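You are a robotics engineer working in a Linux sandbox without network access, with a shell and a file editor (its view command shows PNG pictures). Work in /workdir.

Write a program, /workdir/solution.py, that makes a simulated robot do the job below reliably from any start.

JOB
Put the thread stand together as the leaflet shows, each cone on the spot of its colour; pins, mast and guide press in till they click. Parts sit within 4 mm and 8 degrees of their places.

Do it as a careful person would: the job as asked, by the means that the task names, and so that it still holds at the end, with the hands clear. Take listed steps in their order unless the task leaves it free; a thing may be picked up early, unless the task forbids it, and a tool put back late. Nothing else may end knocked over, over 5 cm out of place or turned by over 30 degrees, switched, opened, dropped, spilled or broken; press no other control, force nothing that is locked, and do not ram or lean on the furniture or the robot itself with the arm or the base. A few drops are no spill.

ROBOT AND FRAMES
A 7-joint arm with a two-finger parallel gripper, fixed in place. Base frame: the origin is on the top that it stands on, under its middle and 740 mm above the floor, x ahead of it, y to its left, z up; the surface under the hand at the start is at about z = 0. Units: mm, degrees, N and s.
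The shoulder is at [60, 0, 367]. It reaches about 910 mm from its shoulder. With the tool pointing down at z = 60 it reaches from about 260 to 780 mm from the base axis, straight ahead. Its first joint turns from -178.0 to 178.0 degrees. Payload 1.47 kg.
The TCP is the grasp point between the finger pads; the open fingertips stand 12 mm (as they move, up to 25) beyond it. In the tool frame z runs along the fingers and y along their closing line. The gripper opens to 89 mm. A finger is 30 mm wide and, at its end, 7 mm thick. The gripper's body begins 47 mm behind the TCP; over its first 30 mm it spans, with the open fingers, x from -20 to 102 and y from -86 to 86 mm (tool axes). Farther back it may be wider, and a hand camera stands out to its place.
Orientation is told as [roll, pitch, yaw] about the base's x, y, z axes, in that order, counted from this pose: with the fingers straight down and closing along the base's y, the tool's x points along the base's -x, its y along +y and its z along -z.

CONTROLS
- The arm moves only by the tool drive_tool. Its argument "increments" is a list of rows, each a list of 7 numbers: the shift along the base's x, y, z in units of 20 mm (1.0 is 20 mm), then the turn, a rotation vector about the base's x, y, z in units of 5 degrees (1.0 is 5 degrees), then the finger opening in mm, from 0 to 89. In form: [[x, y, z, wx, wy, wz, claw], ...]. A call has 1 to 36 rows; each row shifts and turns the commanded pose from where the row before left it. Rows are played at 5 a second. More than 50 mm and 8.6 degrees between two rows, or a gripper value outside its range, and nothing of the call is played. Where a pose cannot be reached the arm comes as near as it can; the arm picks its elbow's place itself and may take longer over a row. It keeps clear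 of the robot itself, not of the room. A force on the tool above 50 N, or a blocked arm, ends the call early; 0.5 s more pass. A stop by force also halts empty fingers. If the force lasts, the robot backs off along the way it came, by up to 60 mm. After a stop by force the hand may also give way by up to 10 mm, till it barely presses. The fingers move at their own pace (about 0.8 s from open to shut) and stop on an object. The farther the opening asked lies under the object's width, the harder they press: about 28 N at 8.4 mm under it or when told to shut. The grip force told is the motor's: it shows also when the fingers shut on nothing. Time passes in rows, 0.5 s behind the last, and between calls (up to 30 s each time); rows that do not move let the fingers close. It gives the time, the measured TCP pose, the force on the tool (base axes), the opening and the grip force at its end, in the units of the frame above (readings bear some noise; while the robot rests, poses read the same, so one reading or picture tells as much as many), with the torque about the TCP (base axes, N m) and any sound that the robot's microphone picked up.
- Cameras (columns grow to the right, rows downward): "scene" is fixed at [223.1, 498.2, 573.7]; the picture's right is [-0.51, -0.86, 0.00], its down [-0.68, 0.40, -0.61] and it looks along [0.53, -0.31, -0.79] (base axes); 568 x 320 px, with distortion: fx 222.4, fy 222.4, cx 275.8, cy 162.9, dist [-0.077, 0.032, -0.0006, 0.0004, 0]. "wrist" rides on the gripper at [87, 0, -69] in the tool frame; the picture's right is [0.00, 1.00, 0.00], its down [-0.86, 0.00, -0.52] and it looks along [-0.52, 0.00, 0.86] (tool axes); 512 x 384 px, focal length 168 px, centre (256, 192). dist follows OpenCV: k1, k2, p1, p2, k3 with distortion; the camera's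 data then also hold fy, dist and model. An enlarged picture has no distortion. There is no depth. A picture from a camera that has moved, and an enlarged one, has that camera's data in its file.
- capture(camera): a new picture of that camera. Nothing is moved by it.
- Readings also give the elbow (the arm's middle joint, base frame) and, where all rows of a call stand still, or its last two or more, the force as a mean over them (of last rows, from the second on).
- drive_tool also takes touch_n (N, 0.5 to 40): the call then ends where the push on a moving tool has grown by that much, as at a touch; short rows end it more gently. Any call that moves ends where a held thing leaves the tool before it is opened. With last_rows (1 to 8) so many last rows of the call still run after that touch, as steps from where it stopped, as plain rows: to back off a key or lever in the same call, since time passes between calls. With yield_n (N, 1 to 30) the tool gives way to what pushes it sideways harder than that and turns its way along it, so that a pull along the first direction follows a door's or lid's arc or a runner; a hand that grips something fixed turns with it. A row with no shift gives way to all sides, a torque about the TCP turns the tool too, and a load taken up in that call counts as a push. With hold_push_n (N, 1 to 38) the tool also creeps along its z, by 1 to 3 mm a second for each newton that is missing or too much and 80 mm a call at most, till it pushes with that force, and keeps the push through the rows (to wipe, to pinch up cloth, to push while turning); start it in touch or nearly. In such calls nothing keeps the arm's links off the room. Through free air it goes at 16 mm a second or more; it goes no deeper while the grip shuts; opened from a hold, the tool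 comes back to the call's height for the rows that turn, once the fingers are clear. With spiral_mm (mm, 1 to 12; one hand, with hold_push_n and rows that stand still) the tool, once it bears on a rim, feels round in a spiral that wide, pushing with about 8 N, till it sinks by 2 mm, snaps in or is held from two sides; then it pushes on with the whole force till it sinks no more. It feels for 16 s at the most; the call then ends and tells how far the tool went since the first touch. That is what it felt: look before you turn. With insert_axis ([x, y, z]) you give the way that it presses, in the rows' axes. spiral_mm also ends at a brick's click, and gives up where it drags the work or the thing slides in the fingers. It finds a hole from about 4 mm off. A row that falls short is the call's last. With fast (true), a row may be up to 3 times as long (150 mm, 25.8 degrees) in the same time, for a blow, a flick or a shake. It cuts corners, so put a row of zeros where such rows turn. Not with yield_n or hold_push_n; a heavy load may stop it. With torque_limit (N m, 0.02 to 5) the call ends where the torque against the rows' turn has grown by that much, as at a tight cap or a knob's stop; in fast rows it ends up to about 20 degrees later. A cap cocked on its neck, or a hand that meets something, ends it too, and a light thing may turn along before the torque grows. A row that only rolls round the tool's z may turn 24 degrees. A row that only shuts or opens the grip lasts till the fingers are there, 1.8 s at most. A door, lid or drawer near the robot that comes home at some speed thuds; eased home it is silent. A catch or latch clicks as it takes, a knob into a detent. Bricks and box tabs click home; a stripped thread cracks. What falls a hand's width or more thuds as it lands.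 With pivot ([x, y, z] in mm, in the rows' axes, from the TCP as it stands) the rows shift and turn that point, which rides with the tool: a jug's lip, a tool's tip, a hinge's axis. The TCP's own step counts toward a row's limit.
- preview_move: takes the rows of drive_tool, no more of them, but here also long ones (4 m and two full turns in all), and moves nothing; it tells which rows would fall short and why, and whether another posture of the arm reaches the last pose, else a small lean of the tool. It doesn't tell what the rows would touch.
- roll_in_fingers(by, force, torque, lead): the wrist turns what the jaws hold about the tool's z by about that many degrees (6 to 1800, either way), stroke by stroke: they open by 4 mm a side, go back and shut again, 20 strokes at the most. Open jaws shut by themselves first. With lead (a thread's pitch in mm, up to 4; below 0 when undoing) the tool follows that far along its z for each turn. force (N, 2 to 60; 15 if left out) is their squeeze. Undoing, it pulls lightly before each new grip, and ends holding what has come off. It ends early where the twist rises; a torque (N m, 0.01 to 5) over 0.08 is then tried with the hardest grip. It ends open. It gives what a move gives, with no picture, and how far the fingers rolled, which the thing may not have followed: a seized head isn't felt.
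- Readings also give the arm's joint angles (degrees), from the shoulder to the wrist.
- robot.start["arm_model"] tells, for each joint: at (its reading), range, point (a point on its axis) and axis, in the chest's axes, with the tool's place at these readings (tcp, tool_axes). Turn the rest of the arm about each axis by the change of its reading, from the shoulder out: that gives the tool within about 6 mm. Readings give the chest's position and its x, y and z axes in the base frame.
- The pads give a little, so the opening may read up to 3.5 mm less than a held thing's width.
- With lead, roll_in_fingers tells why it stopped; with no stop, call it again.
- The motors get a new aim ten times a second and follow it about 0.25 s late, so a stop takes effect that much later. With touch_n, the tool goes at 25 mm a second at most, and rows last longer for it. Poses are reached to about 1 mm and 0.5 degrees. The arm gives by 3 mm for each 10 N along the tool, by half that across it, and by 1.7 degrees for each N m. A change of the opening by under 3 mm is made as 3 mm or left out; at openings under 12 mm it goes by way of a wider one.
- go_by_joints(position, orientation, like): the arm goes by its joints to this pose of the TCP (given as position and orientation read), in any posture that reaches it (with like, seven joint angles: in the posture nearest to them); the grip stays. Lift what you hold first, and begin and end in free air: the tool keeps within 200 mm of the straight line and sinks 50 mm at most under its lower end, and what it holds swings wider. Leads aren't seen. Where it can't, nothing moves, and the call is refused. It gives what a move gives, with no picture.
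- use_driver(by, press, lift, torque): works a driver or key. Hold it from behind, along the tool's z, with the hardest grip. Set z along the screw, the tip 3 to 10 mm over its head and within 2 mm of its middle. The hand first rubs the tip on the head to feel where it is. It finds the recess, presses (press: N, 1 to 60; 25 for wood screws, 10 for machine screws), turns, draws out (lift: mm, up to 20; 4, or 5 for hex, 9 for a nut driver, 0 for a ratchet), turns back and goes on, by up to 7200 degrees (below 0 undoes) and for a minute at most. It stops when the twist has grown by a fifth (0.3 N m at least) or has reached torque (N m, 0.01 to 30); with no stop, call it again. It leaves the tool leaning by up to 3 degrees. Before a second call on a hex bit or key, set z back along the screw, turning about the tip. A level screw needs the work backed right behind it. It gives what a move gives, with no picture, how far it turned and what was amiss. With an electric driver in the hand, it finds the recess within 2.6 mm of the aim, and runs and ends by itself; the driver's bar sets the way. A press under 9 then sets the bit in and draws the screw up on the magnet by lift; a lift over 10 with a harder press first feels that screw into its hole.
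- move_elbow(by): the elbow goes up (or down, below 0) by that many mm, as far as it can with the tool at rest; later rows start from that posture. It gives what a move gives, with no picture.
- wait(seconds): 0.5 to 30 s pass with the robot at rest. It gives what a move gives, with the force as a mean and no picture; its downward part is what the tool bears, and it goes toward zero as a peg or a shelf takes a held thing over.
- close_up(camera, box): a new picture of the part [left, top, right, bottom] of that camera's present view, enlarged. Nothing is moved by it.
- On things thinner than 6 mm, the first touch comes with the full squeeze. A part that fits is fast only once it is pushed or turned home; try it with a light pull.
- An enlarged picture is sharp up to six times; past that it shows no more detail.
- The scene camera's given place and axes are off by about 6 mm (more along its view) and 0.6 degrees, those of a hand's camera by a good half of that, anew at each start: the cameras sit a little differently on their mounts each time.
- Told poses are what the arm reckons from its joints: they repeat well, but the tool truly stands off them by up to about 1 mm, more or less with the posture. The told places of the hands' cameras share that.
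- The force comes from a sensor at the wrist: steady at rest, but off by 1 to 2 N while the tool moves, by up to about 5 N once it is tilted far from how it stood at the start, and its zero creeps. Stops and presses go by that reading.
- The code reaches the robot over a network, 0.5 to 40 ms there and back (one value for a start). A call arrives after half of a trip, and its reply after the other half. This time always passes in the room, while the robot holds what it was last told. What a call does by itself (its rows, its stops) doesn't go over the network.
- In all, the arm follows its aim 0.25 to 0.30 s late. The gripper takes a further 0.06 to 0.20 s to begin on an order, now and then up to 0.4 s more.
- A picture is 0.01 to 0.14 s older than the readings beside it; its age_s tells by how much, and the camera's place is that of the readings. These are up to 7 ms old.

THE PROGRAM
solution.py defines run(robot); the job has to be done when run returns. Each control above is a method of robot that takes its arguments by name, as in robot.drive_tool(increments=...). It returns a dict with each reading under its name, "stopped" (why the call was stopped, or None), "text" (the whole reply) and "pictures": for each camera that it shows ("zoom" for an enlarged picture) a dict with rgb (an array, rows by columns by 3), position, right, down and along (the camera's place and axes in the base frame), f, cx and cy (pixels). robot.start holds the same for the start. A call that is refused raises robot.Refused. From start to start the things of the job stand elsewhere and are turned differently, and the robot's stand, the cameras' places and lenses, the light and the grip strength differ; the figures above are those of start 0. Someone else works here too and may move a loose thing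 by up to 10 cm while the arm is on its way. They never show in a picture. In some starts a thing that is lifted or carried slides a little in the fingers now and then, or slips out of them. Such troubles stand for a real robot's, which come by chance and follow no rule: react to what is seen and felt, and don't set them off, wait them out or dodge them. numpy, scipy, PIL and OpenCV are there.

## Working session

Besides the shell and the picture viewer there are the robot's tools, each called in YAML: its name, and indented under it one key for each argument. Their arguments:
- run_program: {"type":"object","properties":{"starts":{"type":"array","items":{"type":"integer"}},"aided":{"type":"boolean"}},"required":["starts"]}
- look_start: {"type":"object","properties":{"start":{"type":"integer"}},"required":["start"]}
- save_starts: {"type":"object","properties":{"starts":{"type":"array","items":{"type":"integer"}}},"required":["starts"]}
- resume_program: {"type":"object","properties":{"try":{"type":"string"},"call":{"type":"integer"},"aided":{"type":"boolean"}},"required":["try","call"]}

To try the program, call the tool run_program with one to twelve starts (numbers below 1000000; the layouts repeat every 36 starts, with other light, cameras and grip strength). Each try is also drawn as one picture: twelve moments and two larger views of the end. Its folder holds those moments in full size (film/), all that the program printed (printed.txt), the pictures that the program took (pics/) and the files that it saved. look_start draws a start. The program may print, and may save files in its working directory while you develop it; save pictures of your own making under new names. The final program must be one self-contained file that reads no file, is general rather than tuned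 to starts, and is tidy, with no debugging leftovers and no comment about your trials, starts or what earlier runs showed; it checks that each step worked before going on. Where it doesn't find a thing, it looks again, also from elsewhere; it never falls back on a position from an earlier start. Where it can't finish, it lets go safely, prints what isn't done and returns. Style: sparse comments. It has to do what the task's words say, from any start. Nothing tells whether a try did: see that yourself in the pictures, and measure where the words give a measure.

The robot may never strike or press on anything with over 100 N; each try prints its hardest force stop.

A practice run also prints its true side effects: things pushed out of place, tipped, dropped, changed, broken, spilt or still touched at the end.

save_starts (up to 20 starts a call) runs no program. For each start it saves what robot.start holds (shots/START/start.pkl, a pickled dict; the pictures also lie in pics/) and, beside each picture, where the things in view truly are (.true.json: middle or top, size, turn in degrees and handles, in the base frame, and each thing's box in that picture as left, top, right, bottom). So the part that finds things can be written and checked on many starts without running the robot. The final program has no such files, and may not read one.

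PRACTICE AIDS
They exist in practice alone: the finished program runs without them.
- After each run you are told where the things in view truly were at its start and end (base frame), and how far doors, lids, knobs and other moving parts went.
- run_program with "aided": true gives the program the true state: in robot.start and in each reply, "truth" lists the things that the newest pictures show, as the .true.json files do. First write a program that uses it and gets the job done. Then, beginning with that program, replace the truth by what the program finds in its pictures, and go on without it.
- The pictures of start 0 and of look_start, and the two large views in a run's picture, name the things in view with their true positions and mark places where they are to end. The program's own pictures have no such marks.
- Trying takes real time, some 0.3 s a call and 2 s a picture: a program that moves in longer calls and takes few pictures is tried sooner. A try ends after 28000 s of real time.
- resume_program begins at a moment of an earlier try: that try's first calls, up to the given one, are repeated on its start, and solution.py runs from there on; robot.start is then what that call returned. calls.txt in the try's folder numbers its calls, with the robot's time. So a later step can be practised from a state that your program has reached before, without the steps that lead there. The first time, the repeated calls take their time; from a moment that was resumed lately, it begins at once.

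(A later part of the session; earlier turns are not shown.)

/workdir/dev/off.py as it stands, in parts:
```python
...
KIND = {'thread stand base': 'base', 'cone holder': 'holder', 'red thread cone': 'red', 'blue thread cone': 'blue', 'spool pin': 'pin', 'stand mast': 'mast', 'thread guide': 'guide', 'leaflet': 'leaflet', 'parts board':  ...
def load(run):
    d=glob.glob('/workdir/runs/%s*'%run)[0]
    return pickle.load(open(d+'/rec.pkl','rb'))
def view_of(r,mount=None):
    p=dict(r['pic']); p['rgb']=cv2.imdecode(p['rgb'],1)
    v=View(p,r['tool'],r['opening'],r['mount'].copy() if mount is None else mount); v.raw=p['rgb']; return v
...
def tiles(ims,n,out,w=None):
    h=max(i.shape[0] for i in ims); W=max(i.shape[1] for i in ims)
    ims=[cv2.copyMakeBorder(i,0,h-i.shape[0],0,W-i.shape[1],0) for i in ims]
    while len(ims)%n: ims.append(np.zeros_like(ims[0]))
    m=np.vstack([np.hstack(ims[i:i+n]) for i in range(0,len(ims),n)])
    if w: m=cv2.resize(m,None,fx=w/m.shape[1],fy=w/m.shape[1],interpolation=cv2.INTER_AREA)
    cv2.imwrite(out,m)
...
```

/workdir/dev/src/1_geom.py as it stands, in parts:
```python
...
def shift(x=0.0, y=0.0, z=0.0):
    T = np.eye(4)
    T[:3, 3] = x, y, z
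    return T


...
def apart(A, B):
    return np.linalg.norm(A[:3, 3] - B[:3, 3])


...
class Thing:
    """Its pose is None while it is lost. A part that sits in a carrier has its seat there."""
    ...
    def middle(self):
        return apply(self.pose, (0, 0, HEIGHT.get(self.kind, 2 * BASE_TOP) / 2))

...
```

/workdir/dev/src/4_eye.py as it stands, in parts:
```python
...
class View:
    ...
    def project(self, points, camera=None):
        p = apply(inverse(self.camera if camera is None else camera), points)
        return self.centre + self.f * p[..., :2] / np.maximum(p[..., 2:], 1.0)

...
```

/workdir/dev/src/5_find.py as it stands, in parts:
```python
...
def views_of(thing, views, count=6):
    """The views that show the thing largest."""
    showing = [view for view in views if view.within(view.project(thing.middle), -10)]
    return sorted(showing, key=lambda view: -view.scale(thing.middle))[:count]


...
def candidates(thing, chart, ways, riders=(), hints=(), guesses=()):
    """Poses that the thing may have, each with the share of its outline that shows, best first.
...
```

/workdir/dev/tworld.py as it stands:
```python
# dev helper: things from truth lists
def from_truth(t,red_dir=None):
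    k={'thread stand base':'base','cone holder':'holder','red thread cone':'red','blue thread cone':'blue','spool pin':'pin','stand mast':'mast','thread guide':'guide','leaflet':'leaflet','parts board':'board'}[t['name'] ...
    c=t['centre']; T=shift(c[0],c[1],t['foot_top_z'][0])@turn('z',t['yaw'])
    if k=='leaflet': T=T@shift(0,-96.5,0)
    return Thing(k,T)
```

```bash
cd /workdir; sed -n 1,290p dev/src/6_job.py
```

```text
# ---------------------------------------------------------------- getting about and looking

# Rounds of a search: radius, height, yaw against the bearing, and the bearings.
SURVEYS = ((340, 380, 90, np.arange(-112.0, 113, 28)), (470, 340, 90, np.arange(-98.0, 99, 28)))
SURVEY_BOXES = ((110, 0, 322, 159), (110, 90, 322, 249), (300, 0, 512, 159), (300, 90, 512, 249))
WATCHED = ("base", "holder", "red", "blue", "guide")


class Scout:
    """Knows where the things are, and moves the hand among them."""

    def __init__(self, robot):
        self.robot = robot
        self.arm, self.hand = Arm(robot.start), Hand(robot)
        self.mount = np.eye(4)
        self.things = [Thing("stand", np.eye(4))] + [
            Thing(kind) for kind in ("base", "leaflet", "wall", "red", "blue", "board", "pin", "pin", "mast",
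                                     "holder", "holder", "guide")]
        self.base, self.board, leaflet, wall = (self.all(kind)[0] for kind in ("base", "board", "leaflet", "wall"))
        wall.carrier, wall.seat = leaflet, np.eye(4)
        for part, x in zip(self.all("pin") + self.all("mast"), (-60, 0, 60)):
            part.carrier, part.seat = self.board, shift(x, 0, 9)
        self.planner = Planner(self.arm, self.things)
        self.first_views, self.views, self.doubted = {}, [], set()
        self.calibrations = 0

    def all(self, kind):
        return [t for t in self.things if t.kind == kind]

    def riders(self, carrier):
        return [t for t in self.things if t.carrier is carrier]

    def place(self, thing, pose):
        thing.pose = pose
        for rider in self.riders(thing):
            rider.pose = None if pose is None else pose @ rider.seat

    def forget(self, thing):
        if thing.pose is None:
            return
        if thing.carrier is not None:
            thing.hints = [(thing.carrier, thing.seat)]
        if thing.carrier is self.board:
            self.forget(self.board)
        thing.was, thing.carrier = thing.pose if thing.pose is not None else self.board.was, None
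        self.place(thing, None)

    def lost(self):
        return [t for t in self.things if t.pose is None and t.carrier is None]

    def take_posture(self):
        hand, arm = self.hand, self.arm
        hand.follow(line(hand.pose, shift(z=max(0, 400 - hand.pose[2, 3])) @ hand.pose))
        here = arm.polar(hand.pose)
        inward = here.copy()
        inward[1] = np.clip(here[1], 330, 380)
        hand.follow(arm.sweep(here, inward))
        goal = arm.pose([here[0], 340, 410, 90, 0, 0])
        if not hand.change_posture(goal, arm.solve(goal[None])[0][0]):
            raise Setback("the arm cannot take up its working posture")

    def tidy_posture(self):
        """Brings the elbow back up when it has wandered, if there is room for that."""
        hand = self.hand
        joints, spare = self.arm.solve(hand.pose[None])
        now = np.array(hand.reply["joint angles"])
        elbow = self.arm.chain(np.array([now, joints[0]]))[0][:, 3]
        astray = np.linalg.norm(elbow[0] - elbow[1]) > 50 or abs(now[2]) > 45
        if astray and spare[0] > 3 and self.planner.room(hand.pose[None], hand.opening, self.planner.others())[0] > 45:
            hand.change_posture(hand.pose, joints[0])

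    def travel(self, goal, wary=True):
        """Goes to the goal by a free way; when wary, it looks round before it comes down."""
        hand = self.hand
        opening = hand.opening if hand.held is None else hand.width
        legs = self.planner.route(hand.pose, goal, opening, hand.held, hand.hold)
        if legs is None or not hand.possible(np.concatenate(legs)):
            raise NoWay("there is no free way")
        up, across, down = legs
        hand.follow(up)
        hand.follow(across)
        if hand.held is None:
            self.tidy_posture()
        if wary:
            hand.rest()
            if self.audit([self.picture(0, 0, *self.frame_size())]):
                raise Setback("something has been moved")
        hand.follow(down)

    def frame_size(self):
        return np.array(self.robot.start["pictures"]["wrist"]["rgb"].shape[1::-1])

    def picture(self, *box):
        reply = self.robot.close_up(camera="wrist", box=[int(v) for v in box])
        return View(reply["pictures"]["zoom"], self.hand.pose, self.hand.width, self.mount)

    def look(self, points, margin):
        """An enlarged picture that holds the points with a margin (mm) around them."""
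        self.hand.rest()
        camera, size = self.robot.start["pictures"]["wrist"], self.frame_size()
        p = apply(inverse(self.hand.pose @ CAMERA @ self.mount), np.atleast_2d(points))
        depth = np.maximum(p[:, 2:], 20)
        at = (camera["cx"], camera["cy"]) + camera["f"] * p[:, :2] / depth
        low = np.clip((at - camera["f"] * margin / depth).min(0), 0, size)
        high = np.clip((at + camera["f"] * margin / depth).max(0), 0, size)
        span = np.clip(4 * np.ceil(((high - low) * (1, 4 / 3)).max() / 4), 88, size[0]) * np.array([1, 0.75])
        corner = np.clip((low + high - span) // 2, 0, size - span)
        return self.picture(*corner, *(corner + span))

    def look_at(self, thing, margin):
        return self.look(apply(thing.pose, part_skin(thing.kind)), margin)

    def look_round(self, thing, distance, margin):
        """Pictures of the thing from up to three sides."""
        angles = np.array(list(product(range(0, 360, 15), (0, -15, 15, -30, 30, 45))))
        poses = np.array([shift(*thing.middle) @ aimed(*a) @ shift(z=-distance) for a in angles])
        things = self.planner.others(self.hand.held)
        costs = self.planner.price(poses, self.hand.opening, things) + abs(angles[:, 1]) / 30
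        costs += 0.2 * np.maximum(0, 35 - self.planner.room(poses, self.hand.opening, things))
        chosen = []
        while len(chosen) < 3 and np.isfinite(costs.min()):
            best = costs.argmin()
            chosen.append(poses[best])
            costs += 10 * np.maximum(0, 1 - abs(wrap(angles[:, 0] - angles[best, 0])) / 110)
        views = []
        for pose in sorted(chosen, key=lambda pose: -self.arm.polar(pose)[3]):
            with suppress(NoWay):
                self.travel(pose, wary=False)
                views.append(self.look_at(thing, margin))
        return views

    def sight(self, thing, spread, margin=12):
        """Looks at the thing from here and brings its pose up to date."""
        pose, seen = match(thing, [self.look_at(thing, margin)], spread, others=self.planner.others(thing))
        if seen < 0.35:
            thing.missed_at.append(thing.pose)
            raise Lost(thing)
        self.place(thing, pose)

    def audit(self, views):
        """Forgets the loose things that the views should show and don't; True if there are any."""
        gone = []
        for thing in self.planner.others(self.hand.held, *self.doubted):
            if thing.kind in WATCHED and thing.carrier is None:
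                others = self.planner.others(thing)
                shown = [view for view in views_of(thing, views) if view.shows(thing, others)]
                if shown and match(thing, shown, (2, 2, 0, 0, 0, 2), others=others)[1] < 0.3:
                    gone.append(thing)
        for thing in gone:
            self.doubted.add(thing)
            self.forget(thing)
        return bool(gone)

    def survey(self, radius, height, yaw, bearings):
        views = []
        here = self.arm.polar(self.hand.pose)[0]
        for around in sorted(bearings, reverse=bool(here > np.mean(bearings))):
            with suppress(NoWay):
                self.travel(self.arm.pose([around, radius, height, yaw, 15, 0]), wary=False)
                self.hand.rest()
                for box in SURVEY_BOXES:
                    views.append(self.picture(*box))
                    first = self.first_views.setdefault((radius, around, box), views[-1])
                    views[-1].before = None if first is views[-1] else first
        return views

    def locate(self):
        """Looks for what is lost: near its last place first, then all round, then from elsewhere."""
        rounds = list(SURVEYS)
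        last = [bearing(t.was[:3, 3] - self.arm.hub) for t in self.lost() if t.was is not None]
        if last:
            *station, bearings = rounds.pop(0)
            near = abs(bearings - np.clip(last[0], -97, 97)) < 43
            rounds[:0] = (*station, bearings[near]), (*station, bearings[~near])
        views = []
        while self.lost():
            if not rounds:
                raise Unfinished(f"the {NAMES[self.lost()[0].kind]} cannot be found")
            views += self.survey(*rounds.pop(0))
            if not self.calibrations and not self.calibrate_roughly(views):
                continue
            self.audit(views)
            for thing in self.lost():
                self.identify(thing, views)
            self.views = views

    def identify(self, thing, views):
        known, riders = self.planner.others(), self.riders(thing)
        hints = [carrier.pose @ seat for carrier, seat in thing.hints if carrier.pose is not None]
        chart = Chart(views, known)
        for fallen in (False, True) if thing.was is None else (True,):
            ways = rests(thing.kind, fallen)
            for seen, pose in candidates(thing, chart, ways, riders, hints)[:3]:
                plain = abs(pose[2, 3]) < 0.01
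                if seen > 0.25 and not plain:
                    seen, pose = self.examine(thing, pose, ways, hints)
                if seen > (0.4 if not plain else 0.25 if riders and thing.was is None else 0.5):
                    return self.place(thing, pose)
        if thing is self.board:
            self.place(thing, thing.was)

    def examine(self, thing, pose, ways, hints):
        """Makes out from close by how a fallen part lies."""
        seen = 0.0
        for _ in range(2):
            guess = Thing(thing.kind, pose)
            thing.pose = pose
            views = self.look_round(thing, 100 + HEIGHT[thing.kind] / 3, 30)
            thing.pose = None
            chart = Chart(views, self.planner.others(), guess.middle, (150, 150))
            found = views and candidates(thing, chart, ways, hints=[hint for hint in hints if apart(hint, pose) < 30])
            if not found:
                break
            seen, pose = found[0]
            if seen < 0.4 or np.linalg.norm(Thing(thing.kind, pose).middle - guess.middle) < 25:
                break
        grounded = resting(thing.kind, pose)
        return seen, grounded if grounded[2, 3] > pose[2, 3] else pose

    def calibrate_roughly(self, views):
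        self.base.pose = Chart(views, self.planner.others()).peaks(SIGNS["base"], np.eye(4), 1)[0][1]
        if calibrate(self.base, views_of(self.base, views, 20), self.mount) < 0.5:
            self.base.pose, self.mount[:] = None, np.eye(4)
            return False
        self.calibrations = 1
        return True

    def calibrate_closely(self):
        close, mount = self.look_round(self.base, 130, 15), self.mount.copy()
        calibrate(self.base, views_of(self.base, self.views, 20) + close, self.mount)
        if match(self.base, close, (1, 1, 0, 0, 0, 1))[1] < 0.5:
            self.mount[:] = mount
            raise Lost(self.base)
        self.calibrations = 2
        feet = [apply(t.pose, part_skin(t.kind)) for t in self.things if t.kind not in ("wall", "stand")]
        self.planner.table = ConvexHull(np.vstack([*feet, ring(128, 0)])[:, :2]).equations


# ---------------------------------------------------------------- the job

NAMES = {"pin": "spool pin", "mast": "mast", "holder": "cone holder", "red": "red cone", "blue": "blue cone",
         "guide": "thread guide", "base": "base", "board": "parts board", "leaflet": "leaflet"}
SEAT_Z = {"pin": BASE_TOP - PEG, "mast": BASE_TOP - PEG, "holder": BASE_TOP, "red": 25.8, "blue": 25.8, "guide": 195.2}
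CLICKING = ("pin", "mast", "guide")


class Job(Scout):
    def push(self, depth, limit):
        """Pushes down by small steps, giving way sideways, till the depth, the force or a click.

        Then it takes back what the arm has only bent by. Returns how deep it got.
        """
        hand = self.hand
        hand.rest()
        zero, start = hand.force, hand.pose[:3, 3]
        force, sent, given, stride, anchor = np.zeros(3), np.zeros(3), np.zeros(2), 0.8, start[:2]
        for _ in range(int(depth + 1.2 * limit) + 12):
            here, across = hand.pose[:2, 3], np.hypot(*force[:2])
            side, down = 0.7 * (anchor - here), np.clip((limit - force[2]) / 4, 0.6, 1.4)
            if force[2] > 1.2 and across > max(0.7, 0.12 * force[2]):
                stride = 0.5 * stride if given @ force[:2] < 0 else min(1.3 * stride, 0.9)
                side = given = force[:2] / across * np.clip(0.13 * across, stride, 1.5)
                anchor, down = here, 0.4
            move = np.append(np.clip(side, -1.5, 1.5), -down)
            if not hand.step(move):
                return start[2] - hand.pose[2, 3]
            force, sent = hand.force - zero, sent + move
            if hand.clicked or force[2] >= limit or start[2] - hand.pose[2, 3] > depth:
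                break
        moved = hand.pose[:3, 3] - start
        if np.linalg.norm(force) > 2:
            hand.step(moved - sent)
        return -moved[2]

    def sight_base(self):
        self.sight(self.base, (4, 4, 0, 0, 0, 2))

    def sight_loose(self, part, error):
        self.sight(part, (error, error, 0, 0, 0, 0 if part.kind in ROUND and part.upright else error), 2.5 * error + 5)

    def sight_held(self):
        """Measures how the part has slid or swung in the fingers."""
        hand, part, grasp = self.hand, self.hand.held, self.hand.grasp
        view = self.look_at(part, 12)
        contact = hand.pose @ shift(z=grasp.reach) @ turn("y", -grasp.lean)
        taken = Thing(part.kind, hand.pose @ inverse(grasp.hold))
        loose = 1 if abs(grasp.lean) <= 40 else 2
        roll = 0.8 if part.kind in TAPERED else 0.25 * loose
        spread = (0.6 * loose, 0.35, 7, roll, 1.3 * loose, 0 if part.kind in ROUND else 0.4)
        pose, seen = match(taken, [view], spread, contact, self.planner.others(part))
```

```bash
cd /workdir; sed -n 290,520p dev/src/6_job.py; cat dev/debug.py
```

```text
        pose, seen = match(taken, [view], spread, contact, self.planner.others(part))
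        if seen > 0.4:
            part.pose, hand.hold = pose, inverse(hand.pose) @ pose

    def holding_pose(self, seat):
        """The tool pose near the present one that brings the held part to the seat."""
        hand = self.hand
        spin = bearing((inverse(seat) @ hand.pose @ hand.hold)[:3, 0])
        if hand.held.kind not in ROUND:
            spin = 180 * round(spin / 180)
        return seat @ turn("z", spin) @ inverse(hand.hold)

    def plan(self, part, seat):
        """A grasp with which the part can be brought to the seat, or else to a free place on the table."""
        hand, planner = self.hand, self.planner
        for direct in (True, False) if seat is not None else (False,):
            placings = partial(planner.seatings, part, seat=seat) if direct else \
                partial(planner.layings, part, spots=planner.free_spots(part))
            for grasp, above in planner.transfers(part, placings, direct)[:20]:
                pick = part.pose @ grasp.come
                way = planner.route(hand.pose, pick @ shift(z=-STANDOFF), opening_for(part))
                back = way and planner.route(shift(z=LIFT) @ pick, above, LOOSE[part.kind], part, inverse(grasp.hold))
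                if back and hand.possible(np.concatenate([*way, line(way[-1][-1], pick), *back])):
                    return grasp
        raise NoWay("there is no way to take it")

    def take(self, part, seat):
        hand = self.hand
        hand.grip(opening_for(part))
        for _ in range(4):
            grasp, planned = self.plan(part, seat), part.pose
            self.travel(part.pose @ grasp.come @ shift(z=-STANDOFF))
            self.sight_loose(part, 6)
            if apart(planned, part.pose) < 7 and np.linalg.norm(step_between(planned, part.pose)[1]) < 6:
                break
        for back in (STANDOFF / 2, 0):
            if not hand.feel(part.pose @ grasp.come @ shift(z=-back), 5, 5):
                hand.feel(hand.pose @ shift(z=-30), 20, 5)
                raise Lost(part)
            if back:
                self.sight_loose(part, 2)
        hand.settle(part.pose @ grasp.come)
        hand.grip(0)
        low, high = WIDTH[part.kind]
        if not low < hand.width < high:
            hand.grip(opening_for(part))
            hand.feel(hand.pose @ shift(z=-STANDOFF), 8, 5)
            raise Lost(part)
        part.hints = [(part.carrier, part.seat)] if part.carrier is not None else []
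        part.carrier, part.fast = None, False
        hand.held, hand.hold, hand.grasp = part, inverse(grasp.hold), grasp
        way_out = part.pose[:3, 2] if part.upright else np.array([0, 0, 1])
        hand.feel(shift(*LIFT * way_out) @ hand.pose, 20, 5)

    def carry(self, poses, costs, above):
        """Brings the held part above the best of the places that can be reached; None if there is none."""
        yaw = self.arm.polar(self.hand.pose)[3]
        costs = costs + [abs(self.arm.polar(pose)[3] - yaw) / 400 for pose in poses]
        for i in np.argsort(costs)[:min(12, np.isfinite(costs).sum())]:
            with suppress(NoWay):
                self.travel(shift(z=above) @ poses[i])
                return poses[i]

    def set_down(self):
        """Leaves the held part on a free place of the table."""
        hand, planner, part = self.hand, self.planner, self.hand.held
        goal = self.carry(*planner.layings(part, inverse(hand.hold), planner.free_spots(part)))
        if goal is None:
            raise NoWay("there is no place to set it down")
        hand.feel(shift(z=-2) @ goal, 3, 3)
        self.release()
        part.hints = []
        self.forget(part)

    def put(self, offset):
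        """Lowers the held part on the seat under it."""
        hand, part = self.hand, self.hand.held
        stroke = STROKE[part.kind]
        for gap in (8, 5):
            self.sight_base()
            self.sight_held()
            goal = self.holding_pose(self.base.pose @ offset)
            if not hand.feel(shift(z=stroke + gap) @ goal):
                hand.feel(shift(z=20) @ hand.pose, 20, 5)
                raise Setback("something is in the way")
        for across in ((0, 0), (2, 0), (-2, 0), (0, 2), (0, -2), (4, 0), (-4, 0)):
            aim = turn("z", bearing(goal[:3, 1]) + 90)[:3, :2] @ across
            hand.settle(shift(*aim[:2], stroke + 4) @ goal, hand.hold[:3, 3])
            if self.lower(part, offset[2, 3]):
                part.carrier, part.seat, part.fast = self.base, offset, hand.clicked
                return
            hand.feel(shift(z=stroke + 4) @ goal, 10)
            self.sight_held()
            goal = self.holding_pose(self.base.pose @ offset)
        hand.feel(shift(z=20) @ hand.pose, 20, 5)
        raise Setback("it does not go on")

    def lower(self, part, height):
        """Feels the part into the mouth of its seat and on to the end; False if it sticks on the way."""
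        hand, stroke = self.hand, STROKE[part.kind]

        def left():
            return part.pose[2, 3] - height

        hand.clicked, gap = False, left() - stroke
        if self.push(gap + 7, 9) < gap + (1.5 if part.kind in CLICKING else 3.5):
            return False
        for _ in range(5):
            if left() < 15 or hand.feel(shift(z=5 - left()) @ hand.pose, 3, 3):
                break
            self.push(8, 12)
        if not hand.clicked:
            self.push(left() + 5, 25 if part.kind in CLICKING else 5)
        near = 6.5 if part.kind in CLICKING else 3
        if not hand.clicked and left() > near:
            self.sight_held()
        return hand.clicked or left() < near

    def release(self):
        hand, part = self.hand, self.hand.held
        hand.held = None
        hand.grip(max(LOOSE[part.kind], hand.width + 12))
        hand.feel(hand.pose @ shift(z=-STANDOFF), 6, 5)

    def press(self, part):
        """Presses on the part's top with the shut fingertips till it clicks."""
        hand = self.hand
        top = apply(part.pose, (0, 0, HEIGHT[part.kind]))
        angles = np.array(list(product(range(0, 360, 10), (0, -6, 6, -12))))
        poses = np.array([shift(*top) @ aimed(*a) @ shift(z=-fingertip(0)) for a in angles])
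        costs = self.planner.price(poses, 0, self.planner.others(part), shift(z=40) @ poses) + abs(angles[:, 1]) / 2
        costs += [np.linalg.norm(step_between(hand.pose, pose)[1]) / 150 for pose in poses]
        if not np.isfinite(costs.min()):
            raise NoWay("there is no room to press on it")
        goal = inverse(part.pose) @ poses[costs.argmin()]
        self.travel(shift(z=40) @ part.pose @ goal)
        self.sight_base()
        hand.grip(0)
        hand.feel(shift(z=8) @ part.pose @ goal)
        hand.settle(shift(z=8) @ part.pose @ goal, (0, 0, 25))
        hand.clicked = False
        self.push(12, 48)
        part.fast = hand.clicked
        hand.feel(shift(z=40) @ part.pose @ goal, 10)
        hand.grip(LOOSE[part.kind])
        if not part.fast:
            raise Lost(part)

    def sits(self, part, pose, offset, high=3.5):
        """Whether the part, at that pose, is on the seat."""
        there = inverse(self.base.pose @ offset) @ pose
        askew = part.kind not in ROUND and abs(there[0, 0]) < np.cos(np.radians(7))
        return np.hypot(*there[:2, 3]) < 3.5 and -4 < there[2, 3] < high and there[2, 2] > np.cos(np.radians(6)) and not askew

    def inspect(self, part):
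        self.sight_base()
        slack, lean = (0.5, 2.0) if part.kind in RODS else (1.5, 0.7)
        spread = (slack, slack, 0.5 if part.fast else 4, lean, lean, 0 if part.kind in ROUND else 2)
        pose, seen = match(part, [self.look_at(part, 10)], spread, part.pose, self.planner.others(part))
        if seen < 0.3 or not self.sits(part, pose, part.seat):
            raise Lost(part)

    def install(self, part, offset):
        hand, seat = self.hand, self.base.pose @ offset
        if hand.held not in (None, part):
            self.set_down()
            raise Setback("another part had to be set down")
        found_on_seat = hand.held is None and part.carrier is None and \
            self.sits(part, part.pose, offset, 7 if part.kind in CLICKING else 3.5)
        if found_on_seat:
            part.carrier, part.seat, part.pose = self.base, offset, seat
            if part.fast or part.kind not in CLICKING:
                return
        if part.carrier is not self.base:
            if hand.held is None:
                self.take(part, seat)
            part.hints.append((self.base, offset))
            if not hand.grasp.firm or self.carry(*self.planner.seatings(part, inverse(hand.hold), seat)) is None:
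                self.set_down()
                raise Setback("it had to be set down")
            self.put(offset)
            self.release()
            self.place(self.base, self.base.pose)
        if part.kind in CLICKING and not part.fast:
            self.press(part)
        self.inspect(part)

    def accomplish(self, part, x):
        self.doubted.clear()
        for _ in range(12):
            try:
                self.locate()
                if self.calibrations < 2:
                    self.calibrate_closely()
                return self.install(part, shift(x, 0, SEAT_Z[part.kind]))
            except Lost as lost:
                self.forget(lost.args[0])
                reason = f"the {NAMES[lost.args[0].kind]} is not where it should be"
            except Setback as setback:
                reason = str(setback)
        raise Unfinished(reason)

    def let_go(self):
        with suppress(Setback):
            if self.hand.held is not None:
                self.set_down()
        if self.hand.held is not None:
            with suppress(Setback):
                self.hand.feel(shift(z=-self.hand.pose[2, 3]) @ self.hand.pose, 3, 5)
                self.release()

    def run(self):
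        steps = [*zip(self.all("pin"), SPOT_X.values()), (self.all("mast")[0], 0),
                 *zip(self.all("holder"), SPOT_X.values()),
                 *[(self.all(colour)[0], x) for colour, x in SPOT_X.items()], (self.all("guide")[0], 0)]
        try:
            self.take_posture()
            while steps:
                self.accomplish(*steps[0])
                steps.pop(0)
        except (Unfinished, Setback, self.robot.Refused) as trouble:
            self.let_go()
            print(f"Stopped: {trouble}. Not put on: {', '.join(NAMES[part.kind] for part, _ in steps)}.")
        else:
            print("The thread stand is together.")
        self.hand.feel(shift(z=60) @ self.hand.pose, 10, 5)


def run(robot):
    Job(robot).run()


# ======== development aids (not part of the final program)
import pickle as _pk, traceback as _tb
_F = open('log.txt', 'w')
_REC = []
_KIND = {'thread stand base': 'base', 'cone holder': 'holder', 'red thread cone': 'red', 'blue thread cone': 'blue', 'spool pin': 'pin', 'stand mast': 'mast', 'thread guide': 'guide', 'leaflet': 'leaflet', 'parts board': 'board'}
def log(*a): print(*a, file=_F, flush=True)
def _r(v, n=1): return np.round(np.asarray(v, float), n).tolist()
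class _Spy:
    def __init__(s, robot): s._r = robot; s.start = robot.start; s.Refused = robot.Refused; s.truth = robot.start.get('truth', []); s.n = 0; s.last = None
    def __getattr__(s, name):
        def call(**k):
            s.n += 1
            r = getattr(s._r, name)(**k)
            if 'truth' in r: s.truth = r['truth']
            if name == 'close_up': s.last = r['pictures']['zoom']
            x = [l for l in r['text'].split('\n') if l.startswith(('heard', 'out of', 'would fall', 'stopped'))]
            if 'position' in r and name != 'wait':
                log('   #%d' % s.n, name[:5], len(k.get('increments', [])) if len(k.get('increments', [])) != 1 else _r(np.array(k['increments'][0][:3]) * 20), r['position'], 'F', r['ft_force'], 'w', r['width'], r['grasp_force'], ' '.join(l[:70] for l in x))
            elif x: log('   #%d' % s.n, name[:5], ' '.join(l[:170] for l in x))
            return r
        return call
def _true(job, thing):
    c = [t for t in job.robot.truth if _KIND.get(t['name']) == thing.kind]
    return min(c, key=lambda t: np.linalg.norm(np.array(t['centre']) - thing.middle)) if c and thing.pose is not None else None
_pic0 = Job.picture
def _picture(self, *box):
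    v = _pic0(self, *box)
    p = dict(self.robot.last); p['rgb'] = cv2.imencode('.png', p['rgb'])[1]
    v.index = len(_REC)
    _REC.append(dict(n=self.robot.n, pic=p, tool=v.tool, opening=v.opening, mount=self.mount.copy(), truth=self.robot.truth, things=[(t.kind, None if t.pose is None else t.pose.copy()) for t in self.things], calls=[]))
    return v
Job.picture = _picture
_match0 = match
def match(thing, views, spread, frame=None, others=(), whole=False):
    pose, seen = _match0(thing, views, spread, frame, others, whole)
    if views and _JOB:
        _REC[views[-1].index]['calls'].append(dict(kind=thing.kind, start=thing.pose.copy(), spread=spread, frame=frame, pose=pose, seen=seen, views=[v.index for v in views], others=[(t.kind, t.pose.copy()) for t in others]))
        got = Thing(thing.kind, pose); t = _true(_JOB[0], got); mv, sp = step_between(thing.pose, pose)
        log(' fit' if tuple(spread) != (2, 2, 0, 0, 0, 2) else ' aud', 'v%d' % views[-1].index, 'n%d' % len(views), thing.kind, 'seen %.2f' % seen, 'at', _r(got.middle), 'tilt %.0f' % np.degrees(np.arccos(np.clip(pose[2, 2], -1, 1))), 'moved', _r(mv), _r(sp), *(('err', _r(got.middle - t['centre']), 'tilt', t['tilt'], 'dyaw', _r((bearing(pose[:3, 0]) - t['yaw'] + 90) % 180 - 90) if thing.kind not in ROUND else '') if t else ()))
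    return pose, seen
_JOB = []
def _trace(name):
    f = getattr(Job, name)
    def g(self, *a, **k):
        log('>', name, *[x.kind if isinstance(x, Thing) else x for x in a if not isinstance(x, (np.ndarray, list))], 'call', self.robot.n)
        try: r = f(self, *a, **k)
        except (Setback, Unfinished) as e:
            log('! ', name, type(e).__name__, *[x.kind if isinstance(x, Thing) else x for x in e.args]); raise
        if name in ('push', 'lower', 'calibrate_roughly'): log('<', name, r)
        if name == 'plan': log('< plan', r.height, r.spin, r.lean, _r(r.reach), r.firm)
        return r
    setattr(Job, name, g)
for _n in ('install', 'plan', 'take', 'put', 'push', 'lower', 'press', 'release', 'calibrate_roughly', 'calibrate_closely', 'survey', 'identify', 'examine', 'set_down', 'inspect', 'forget', 'shove', 'make_room'):
    if hasattr(Job, _n): _trace(_n)
def run(robot):
    job = Job(_Spy(robot)); _JOB.append(job)
    try: job.run()
    except Exception: log(_tb.format_exc()); print(_tb.format_exc()[-600:])
    log('mount', _r(job.mount[:3, 3], 2), _r(Rotation.from_matrix(job.mount[:3, :3]).as_rotvec(degrees=True), 2))
    _pk.dump(_REC, open('rec.pkl', 'wb'))
```

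```bash
cd /workdir; cat dev/t10.py dev/t9.py dev/off.py dev/sum.sh; cat dev/plantest.py; ls runs | tail -20
```

```text
exec(open('/workdir/dev/off.py').read())
import time
# candidates on recorded views: run kind ids(a-b) [close]
def case(run,kind,ids,close,show=None):
    rec=load(run); mount=rec[ids[-1]]['mount']; views=[view_of(rec[i],mount) for i in ids]
    if not close:
        first=[view_of(r,mount) for r in rec[:36]]
        for v in views:
            f=min(first,key=lambda f:np.linalg.norm(f.told-v.told)+np.linalg.norm((f.told-v.told)[:3,:3])*300)
            if apart(f.told,v.told)<5: v.before=f
    c=[c for i in ids for c in rec[i]['calls'] if c['kind']==kind and tuple(c['spread'])!=(2,2,0,0,0,2)]
    known=[Thing(a,b) for a,b in (c[0]['others'] if c else rec[ids[0]]['things']) if b is not None]
    hints=[x['start'] for x in c if x['spread'][0]==1.5]
    tr=[t for r in rec[ids[0]:ids[-1]+1] for t in r['truth'] if KIND.get(t['name'])==kind]
    mid=[Thing(kind,p).middle for k,p in rec[ids[-1]]['things'] if k==kind and p is not None and not any(apart(p,o.pose)<1 for o in known)]
    chart=Chart(views,known,mid[0],(150,150)) if close else Chart(views,known)
    t0=time.time(); res=candidates(Thing(kind),chart,rests(kind,True),hints=hints,guesses=[p for k,p in rec[ids[-1]]['things'] if close and k==kind and p is not None and not any(apart(p,o.pose)<1 for o in known)])
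    print(run,kind,ids[0],'%.0fs'%(time.time()-t0))
    for seen,pose in res[:3]:
        m=Thing(kind,pose).middle; t=min(tr,key=lambda t:np.linalg.norm(m-t['centre']))
        print('   %.2f'%seen,'err',R(m-t['centre']),'axis',R(pose[:3,2],2),'xz %.1f'%pose[2,0],'tilt',t['tilt'])
    if show is not None:
        th=Thing(kind,res[0][1])
        for v in views_of(th,views,2): show.append(draw(v,[th],known,1))
    return res
if __name__=='__main__':
    show=[]
    for a in sys.argv[1:]:
        run,kind,r,*close=a.split(':'); lo,hi=map(int,r.split('-')); case(run,kind,list(range(lo,hi+1)),bool(close),show)
    tiles(show,4,'/workdir/dev/a.png',1600)
exec(open('/workdir/dev/off.py').read())
# regression of recorded fits: kinds runprefixes...
import collections
kinds=sys.argv[1].split(','); S=collections.defaultdict(list)
for run in sys.argv[2:]:
  for d in sorted(glob.glob('/workdir/runs/%s*'%run)):
    if not os.path.exists(d+'/rec.pkl'): continue
    rec=pickle.load(open(d+'/rec.pkl','rb')); V={}
    for vi,r in enumerate(rec):
        for c in r['calls']:
            if c['kind'] not in kinds: continue
            riders=[]
            if c['kind']=='board':
                for kk,x in (('pin',-60),('pin',0),('mast',60)):
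                    t=Thing(kk); t.seat=shift(x,0,9); riders.append(t)
            sp=tuple(c['spread']); held=sp[2]==7
            if tuple(sp)==(2,2,0,0,0,2): continue
            if held and c['kind'] in('red','blue','holder'): sp=sp[:3]+(float(os.environ.get('ROLL',sp[3])),)+sp[4:]
            mount=rec[min(len(rec)-1,max(max(c['views']),36))]['mount']
            views=[view_of(rec[i],mount) for i in c['views']]
            th=Thing(c['kind'],c['start'],riders); others=[Thing(a,b) for a,b in c['others']]
            pose,seen=match(th,views,sp,c['frame'],others)
            tr=[t for t in r['truth'] if KIND.get(t['name'])==c['kind']]
            if c['kind']=='board': tr=[t for t in r['truth'] if KIND.get(t['name'])=='pin']
            e=[min([(Thing(c['kind'],p).middle-t['centre'])*((1,1,0) if c['kind']=='board' else 1) for t in tr],key=np.linalg.norm) if tr else np.full(3,99.) for p in (c['pose'],pose)]
            cls='held' if held else 'multi' if len(views)>1 or sp[0]==8 else 'single'
            if np.linalg.norm(e[0])>12: cls='false'
            if os.environ.get("V") and cls!="false" and (np.linalg.norm(e[1])>np.linalg.norm(e[0])+2): print(d[-11:],vi,c["kind"],cls,sp,R([c["seen"],seen],2),R(e[0]),R(e[1]),"start off",R(apart(c["start"],c["pose"])))
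            S[c['kind'],cls].append((c['seen'],seen,np.linalg.norm(e[0][:2]),np.linalg.norm(e[1][:2]),abs(e[0][2]),abs(e[1][2])))
for k,v in sorted(S.items()):
    v=np.array(v); q=(50,90,100) if k[1]=='false' else (0,10,50)
    print(*k,len(v),'seen',R(np.percentile(v[:,0],q),2),'->',R(np.percentile(v[:,1],q),2),*(('xy rms/max',R([np.sqrt((v[:,2]**2).mean()),v[:,2].max()],2),'->',R([np.sqrt((v[:,3]**2).mean()),v[:,3].max()],2),'z',R([np.sqrt((v[:,4]**2).mean()),v[:,4].max()],2),'->',R([np.sqrt((v[:,5]**2).mean()),v[:,5].max()],2)) if k[1]!='false' else ()))
import os,sys,glob,pickle,numpy as np,cv2
for f in sorted(glob.glob('/workdir/dev/src/*.py')): exec(compile(open(f).read(),f,'exec'))
KIND = {'thread stand base': 'base', 'cone holder': 'holder', 'red thread cone': 'red', 'blue thread cone': 'blue', 'spool pin': 'pin', 'stand mast': 'mast', 'thread guide': 'guide', 'leaflet': 'leaflet', 'parts board': 'board'}
def load(run):
    d=glob.glob('/workdir/runs/%s*'%run)[0]
    return pickle.load(open(d+'/rec.pkl','rb'))
def view_of(r,mount=None):
    p=dict(r['pic']); p['rgb']=cv2.imdecode(p['rgb'],1)
    v=View(p,r['tool'],r['opening'],r['mount'].copy() if mount is None else mount); v.raw=p['rgb']; return v
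def draw(v,things,others=(),s=2):
    im=cv2.resize(v.raw[...,::-1].copy(),None,fx=s,fy=s,interpolation=cv2.INTER_CUBIC)
    for t in things:
        for tone,p,n,h in v.outline(t,t.pose,[o for o in others if o is not t]):
            for a in v.project(apply(t.pose,p))*s: cv2.circle(im,(int((a[0]-.5)*16),int((a[1]-.5)*16)),20,(0,255,0),-1,cv2.LINE_AA,4)
    return im
def tiles(ims,n,out,w=None):
    h=max(i.shape[0] for i in ims); W=max(i.shape[1] for i in ims)
    ims=[cv2.copyMakeBorder(i,0,h-i.shape[0],0,W-i.shape[1],0) for i in ims]
    while len(ims)%n: ims.append(np.zeros_like(ims[0]))
    m=np.vstack([np.hstack(ims[i:i+n]) for i in range(0,len(ims),n)])
    if w: m=cv2.resize(m,None,fx=w/m.shape[1],fy=w/m.shape[1],interpolation=cv2.INTER_AREA)
    cv2.imwrite(out,m)
def R(v,n=1): return np.round(np.asarray(v,float),n).tolist()
#!/bin/bash
# brief of runs: troubles
for d in /workdir/runs/$1*; do echo "== $(basename $d) $(grep -c snap $d/log.txt) snaps: $(grep -v '^$' $d/printed.txt | head -2 | cut -c1-110 | tr '\n' ' ')"
grep -E '^!  (install|calib)|^> (forget|set_down|shove|make_room|press)|lower False|thud|left the tool|its limit' $d/log.txt | grep -v "^   #.*touch" | cut -c1-130 | head -${2:-8}; done
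# offline planner test: plantest.py mode starts ; mode: plain | fall:<kind> | move
import sys,time,pickle; sys.path.insert(0,'/workdir/dev')
from truth import truth
exec(open('/workdir/dev/off.py').read()); exec(open('/workdir/dev/tworld.py').read())
class FakeHand:
    held=None
    def possible(s,p): return True
def world(s):
    st=pickle.load(open(f'/workdir/shots/{s}/start.pkl','rb')); job=Job.__new__(Job); job.arm=Arm(st); job.hand=FakeHand()
    things=[from_truth(t) for L in truth(s).values() for t in L]
    K=lambda k:[t for t in things if t.kind==k]
    if not K('board'): things.append(Thing('board',K('mast')[0].pose@shift(-60,0,-9)))
    if K('leaflet'): things.append(Thing('wall',K('leaflet')[0].pose))
    things.append(Thing('stand',np.eye(4)))
    for t in K('pin')+K('mast'): t.carrier=K('board')[0]
    job.things=things; job.base=K('base')[0]; job.planner=Planner(job.arm,things); job.hand.pose=job.arm.pose([0,330,400,90,0,0])
    job.planner.table=ConvexHull(np.vstack([apply(t.pose,part_skin(t.kind)) for t in things if t.kind not in('wall','stand')]+[ring(128,0)])[:,:2]).equations
    pins=sorted(K('pin'),key=lambda p:-apart(p.pose,K('mast')[0].pose))
    seq=[(pins[0],64),(pins[1],-64),(K('mast')[0],0)]+list(zip(K('holder'),(64,-64)))+[(K('red')[0],64),(K('blue')[0],-64),(K('guide')[0],0)]
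    return job,seq
def tryplan(job,part,seat):
    try: g=job.plan(part,seat)
    except NoWay:
        P=job.planner; ways=grasps(part.kind); picks=part.pose@np.array([w.come for w in ways])
        c=P.price(picks,opening_for(part),P.others(part),picks@shift(z=-STANDOFF/2),picks@shift(z=-STANDOFF),shift(z=LIFT)@picks)
        c0=P.price(picks,opening_for(part),[])
        who=[t.kind for t in P.others(part) if np.isfinite(P.price(picks,opening_for(part),P.others(part,t),picks@shift(z=-STANDOFF))).any()] if not np.isfinite(c).any() else ''
        return 'NONE[at %s picks %d/%d lay %d %s]'%(R(part.middle[:2],0),np.isfinite(c).sum(),np.isfinite(c0).sum(),len(P.transfers(part,partial(P.layings,part,spots=P.free_spots(part)),False)),who)
    d=g.firm and np.isfinite(job.planner.seatings(part,g.hold,seat)[1]).any()
    return ('' if d else 'STAGE')+'%d/%d'%(g.lean,g.height)
if __name__=='__main__':
  mode=sys.argv[1]
  for s in map(int,sys.argv[2:]):
    job,seq=world(s); out=[]; t0=time.time(); rng=np.random.default_rng(s)
    for part,x in seq:
        seat=job.base.pose@shift(x,0,SEAT_Z[part.kind])
        if mode=='plain': out.append(part.kind[:2]+' '+tryplan(job,part,seat))
        elif part.kind in mode.split(':')[1].split(','):
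            p0=part.middle[:2]
            while True:
                if mode.startswith('fall'):
                    xy=p0+(seat[:2,3]-p0)*rng.random()+rng.normal(size=2)*50
                    part.pose=shift(*xy)@turn('z',rng.random()*360)@tilted(part.kind,TILTS[part.kind][0]*(rng.choice([1,-1]) if part.kind=='guide' else 1))
                else:
                    a=rng.random()*6.28; part.pose=shift(*(p0+rng.uniform(50,100)*np.array([np.cos(a),np.sin(a)])))@turn('z',rng.random()*360)
                room=clearance(apply(part.pose,part_skin(part.kind))[None],job.planner.others(part),0,99)[0]
                if room>(0 if mode.startswith('fall') else 10): break
            part.carrier=None; out.append('%s(%.0f) %s'%(part.kind[:2],room,tryplan(job,part,seat)))
        part.pose=seat; part.carrier=job.base
    print(s,' | '.join(out),f'{time.time()-t0:.0f}s',flush=True)
015_start21
015_start22
016_start15
016_start23
016_start24
016_start25
016_start26
016_start27
016_start28
016_start29
016_start30
016_start31
016_start32
016_start34
017_start23
017_start24
017_start25
017_start26
017_start27
017_start29
```

```bash
cd /workdir; export OMP_NUM_THREADS=1 OPENBLAS_NUM_THREADS=1; python3 - <<'E'
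import re
p='dev/src/6_job.py'; s=open(p).read()
s=s.replace("""            found = views and candidates(thing, chart, ways, hints=[hint for hint in hints if apart(hint, pose) < 30])
""","""            near = [hint for hint in hints if apart(hint, pose) < 30]
            found = views and candidates(thing, chart, ways, hints=near, guesses=[pose])
""")
open(p,'w').write(s)
E
grep -n -E '^(>|!|<| fit)|thud|left the' runs/017_start27/log.txt | sed -n '/thud/,$p' | cut -c1-190 | head -50; python3 dev/t10.py 017_start27:pin:69-80
```

```text
177:   #212 drive 10 [419.8, -7.3, 343.5] F [-0.5, -0.3, -0.4] w 0.0 22.8 heard: thud stopped in row 4: the held thing left the tool; the commanded pose is 
178:!  install Lost pin
179:> forget pin call 212
180:> survey 340 380 90 call 212
192:> identify pin call 236
193: fit v78 n4 pin seen 0.06 at [348.4, 68.7, 58.1] tilt 2 moved [-1.2, -0.3, 1.6] [0.1, 2.0, 0.0] err [-35.6, 28.7, -11.9] tilt 0 dyaw 
194: fit v74 n3 pin seen 0.16 at [474.1, -202.7, 57.8] tilt 12 moved [0.6, -0.3, 2.6] [-8.8, -8.1, 0.0] err [18.1, -118.7, 1.8] tilt 0 dyaw 
195: fit v78 n4 pin seen 0.01 at [300.3, 207.1, 16.6] tilt 104 moved [0.3, -3.4, 0.6] [0.1, 0.0, 0.0] err [-83.7, 167.1, -53.4] tilt 0 dyaw 
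196: fit v78 n4 pin seen 0.00 at [300.2, 208.9, 15.0] tilt 78 moved [-0.1, -2.6, 0.5] [0.1, 0.1, 0.3] err [-83.8, 168.9, -55.0] tilt 0 dyaw 
197: fit v78 n4 pin seen 0.00 at [297.1, 214.5, 6.6] tilt 92 moved [0.0, 0.0, 0.0] [0.0, 0.0, 0.0] err [-86.9, 174.5, -63.4] tilt 0 dyaw 
198: fit v78 n4 pin seen 0.00 at [300.1, 208.5, 27.8] tilt 92 moved [0.0, -0.0, -0.0] [0.0, 0.0, 0.0] err [-83.9, 168.5, -42.2] tilt 0 dyaw 
199: fit v78 n4 pin seen 0.04 at [274.1, 247.2, 6.6] tilt 92 moved [0.8, 0.5, 0.0] [0.0, 0.0, -0.1] err [-109.9, 207.2, -63.4] tilt 0 dyaw 
200: fit v78 n4 pin seen 0.05 at [273.6, 243.6, 15.2] tilt 104 moved [0.0, -0.1, -0.4] [-0.2, -0.2, -0.4] err [-110.4, 203.6, -54.8] tilt 0 dyaw 
201: fit v78 n4 pin seen 0.05 at [273.4, 244.4, 13.9] tilt 78 moved [1.7, 0.5, -0.8] [-0.1, -0.4, -1.3] err [-110.6, 204.4, -56.1] tilt 0 dyaw 
202: fit v78 n4 pin seen 0.08 at [275.9, 238.4, 28.5] tilt 92 moved [0.8, -1.1, 0.5] [0.1, 0.2, 2.0] err [-108.1, 198.4, -41.5] tilt 0 dyaw 
203: fit v74 n5 pin seen 0.15 at [514.8, -224.1, 28.7] tilt 92 moved [3.5, -3.0, 1.2] [-0.3, 0.1, 2.0] err [58.8, -140.1, -27.3] tilt 0 dyaw 
204: fit v78 n4 pin seen 0.13 at [481.3, -53.6, 28.0] tilt 93 moved [4.2, 0.0, 0.6] [-0.4, -0.4, 0.5] err [25.3, 30.4, -28.0] tilt 0 dyaw 
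205: fit v78 n4 pin seen 0.00 at [299.8, 210.9, 15.8] tilt 76 moved [0.0, 0.4, -0.1] [-0.0, -0.1, -0.2] err [-84.2, 170.9, -54.2] tilt 0 dyaw 
206: fit v78 n4 pin seen 0.00 at [299.8, 207.9, 15.2] tilt 102 moved [-0.4, -3.6, 0.6] [0.1, -0.0, -0.2] err [-84.2, 167.9, -54.8] tilt 0 dyaw 
207: fit v78 n4 pin seen 0.00 at [297.1, 214.5, 6.6] tilt 88 moved [0.0, 0.0, 0.0] [0.0, 0.0, 0.0] err [-86.9, 174.5, -63.4] tilt 0 dyaw 
208: fit v78 n4 pin seen 0.00 at [300.1, 208.5, 27.8] tilt 88 moved [-0.0, 0.0, -0.0] [0.0, 0.0, 0.0] err [-83.9, 168.5, -42.2] tilt 0 dyaw 
209: fit v78 n4 pin seen 0.04 at [267.4, 242.2, 5.6] tilt 88 moved [-8.0, -6.0, -1.3] [-0.4, -0.2, 3.1] err [-116.6, 202.2, -64.4] tilt 0 dyaw 
210: fit v78 n4 pin seen 0.06 at [274.1, 242.9, 15.3] tilt 76 moved [1.3, -0.5, -0.9] [-0.3, -0.4, -0.6] err [-109.9, 202.9, -54.7] tilt 0 dyaw 
211: fit v78 n4 pin seen 0.05 at [273.3, 244.6, 14.1] tilt 102 moved [-0.3, -0.3, -0.3] [-0.1, -0.3, -1.2] err [-110.7, 204.6, -55.9] tilt 0 dyaw 
212: fit v78 n4 pin seen 0.10 at [273.6, 240.4, 28.5] tilt 88 moved [-3.6, -1.1, 1.0] [0.2, 0.3, 1.5] err [-110.4, 200.4, -41.5] tilt 0 dyaw 
213: fit v74 n5 pin seen 0.16 at [514.9, -223.2, 28.4] tilt 86 moved [-0.1, -1.3, -0.9] [-1.7, 0.5, 2.6] err [58.9, -139.2, -27.6] tilt 0 dyaw 
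214: fit v78 n4 pin seen 0.15 at [479.5, -52.1, 28.2] tilt 87 moved [0.8, -0.0, -0.1] [-0.4, -0.3, 2.3] err [23.5, 31.9, -27.8] tilt 0 dyaw 
215:> survey 340 380 90 call 236
233:> identify pin call 283
234: fit v90 n6 pin seen 0.03 at [351.5, 68.4, 57.5] tilt 6 moved [-1.5, -0.2, 1.2] [0.6, 6.0, 0.0] err [-32.5, 28.4, -12.5] tilt 0 dyaw 
235: fit v74 n4 pin seen 0.18 at [483.4, -210.6, 56.0] tilt 4 moved [0.5, 0.4, -0.1] [1.6, 3.3, -0.0] err [27.4, -126.6, -0.0] tilt 0 dyaw 
236: fit v86 n6 pin seen 0.00 at [296.8, 216.5, 6.6] tilt 92 moved [0.0, -0.0, -0.0] [0.0, -0.0, 0.0] err [-87.2, 176.5, -63.4] tilt 0 dyaw 
237: fit v86 n6 pin seen 0.04 at [301.6, 201.6, 18.4] tilt 104 moved [2.4, -8.8, 2.9] [-0.4, 0.2, 1.1] err [-82.4, 161.6, -51.6] tilt 0 dyaw 
238: fit v86 n6 pin seen 0.02 at [299.8, 213.3, 14.6] tilt 78 moved [-0.0, -1.2, 0.3] [0.2, -0.1, -0.2] err [-84.2, 173.3, -55.4] tilt 0 dyaw 
239: fit v86 n6 pin seen 0.06 at [275.7, 228.5, 27.2] tilt 92 moved [-0.3, 0.0, -0.2] [-0.3, -0.2, 0.4] err [-108.3, 188.5, -42.8] tilt 0 dyaw 
240: fit v86 n6 pin seen 0.08 at [269.5, 243.0, 16.3] tilt 104 moved [-4.4, 1.0, 0.1] [-0.1, -0.5, 1.5] err [-114.5, 203.0, -53.7] tilt 0 dyaw 
241: fit v86 n6 pin seen 0.06 at [275.4, 241.5, 14.4] tilt 78 moved [3.2, -2.7, -0.4] [-0.3, -0.3, -0.6] err [-108.6, 201.5, -55.6] tilt 0 dyaw 
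242: fit v86 n6 pin seen 0.07 at [275.7, 248.1, 6.4] tilt 92 moved [2.6, -2.7, -0.1] [0.1, 0.0, 0.6] err [-108.3, 208.1, -63.6] tilt 0 dyaw 
243: fit v86 n6 pin seen 0.02 at [303.4, 198.5, 26.3] tilt 94 moved [0.0, -1.1, 0.1] [1.9, 0.2, 0.5] err [-80.6, 158.5, -43.7] tilt 0 dyaw 
244: fit v72 n6 pin seen 0.11 at [515.7, -214.8, 27.7] tilt 93 moved [-0.5, -0.2, 0.6] [0.7, -0.3, -0.0] err [59.7, -130.8, -28.3] tilt 0 dyaw 
245: fit v78 n5 pin seen 0.12 at [440.6, -45.1, 27.9] tilt 92 moved [2.9, 5.3, 0.0] [0.1, -0.1, -0.1] err [-15.4, 38.9, -28.1] tilt 0 dyaw 
246: fit v86 n6 pin seen 0.00 at [296.8, 216.5, 6.6] tilt 88 moved [0.0, -0.0, -0.0] [0.0, -0.0, 0.0] err [-87.2, 176.5, -63.4] tilt 0 dyaw 
247: fit v86 n6 pin seen 0.02 at [301.0, 212.2, 15.5] tilt 76 moved [-0.1, 1.5, -0.4] [-0.1, 0.3, 1.2] err [-83.0, 172.2, -54.5] tilt 0 dyaw 
248: fit v86 n6 pin seen 0.02 at [300.3, 213.3, 14.9] tilt 102 moved [0.6, -1.2, 0.4] [-0.0, 0.1, 0.4] err [-83.7, 173.3, -55.1] tilt 0 dyaw 
249: fit v86 n6 pin seen 0.07 at [275.8, 229.1, 27.9] tilt 88 moved [-1.1, 0.1, 0.2] [0.1, 0.1, 0.9] err [-108.2, 189.1, -42.1] tilt 0 dyaw 
250: fit v86 n6 pin seen 0.07 at [271.1, 240.2, 15.3] tilt 77 moved [-0.3, -0.5, -0.0] [-0.3, -0.7, 1.8] err [-112.9, 200.2, -54.7] tilt 0 dyaw 
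251: fit v86 n6 pin seen 0.05 at [273.4, 244.6, 13.8] tilt 102 moved [-0.2, -0.3, -0.5] [-0.1, -0.4, -1.2] err [-110.6, 204.6, -56.2] tilt 0 dyaw 
252: fit v86 n6 pin seen 0.06 at [273.2, 250.9, 6.3] tilt 88 moved [0.9, 0.7, -0.1] [-0.1, -0.1, 0.5] err [-110.8, 210.9, -63.7] tilt 0 dyaw 
253: fit v86 n6 pin seen 0.04 at [303.1, 195.6, 27.3] tilt 87 moved [-0.2, -3.9, -1.2] [0.8, 0.1, -0.5] err [-80.9, 155.6, -42.7] tilt 0 dyaw 
254: fit v72 n6 pin seen 0.11 at [520.1, -213.7, 28.9] tilt 87 moved [3.3, 1.1, 0.5] [0.7, -0.3, -0.8] err [64.1, -129.7, -27.1] tilt 0 dyaw 
017_start27 pin 69 5s
   0.32 err [6.3, -152.0, 1.4] axis [-0.61, 0.38, 0.7] xz -0.7 tilt 0
   0.28 err [-44.2, 1.1, 12.4] axis [-0.02, -0.36, -0.93] xz 0.4 tilt 0
   0.30 err [8.0, -153.6, 0.5] axis [0.57, -0.37, -0.73] xz 0.7 tilt 0
```

```bash
cd /workdir; export OMP_NUM_THREADS=1 OPENBLAS_NUM_THREADS=1; python3 - <<'E'
exec(open('/workdir/dev/off.py').read())
rec=load('017_start27')
for i in (72,78,86):
    print(i,[(t['name'],t['centre'],t['tilt']) for t in rec[i]['truth'] if KIND.get(t['name']) in('pin','mast','board')])
ims=[]
th=Thing('pin',shift(384,40,22))
vs=[view_of(rec[i]) for i in range(69,len(rec))]
for v in views_of(th,vs,6):
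    c=v.project(th.middle[None])[0].astype(int); x0=int(np.clip(c[0]-100,0,v.size[0]-200)); y0=int(np.clip(c[1]-100,0,v.size[1]-200))
    ims.append(cv2.resize(v.raw[y0:y0+200,x0:x0+200,::-1],None,fx=2.5,fy=2.5,interpolation=cv2.INTER_CUBIC))
tiles(ims,3,'dev/a.png')
E
```

```text
72 [('spool pin', [456.0, -84.0, 56.0], 0), ('spool pin', [384.0, 40.0, 70.0], 0), ('stand mast', [390.0, 26.0, 111.0], 0), ('parts board', [348.0, 69.0, 11.0], 0)]
78 [('spool pin', [456.0, -84.0, 56.0], 0), ('spool pin', [384.0, 40.0, 70.0], 0), ('stand mast', [390.0, 26.0, 111.0], 0), ('parts board', [348.0, 69.0, 11.0], 0)]
86 [('spool pin', [456.0, -84.0, 56.0], 0), ('spool pin', [384.0, 40.0, 70.0], 0), ('stand mast', [390.0, 26.0, 111.0], 0)]
```

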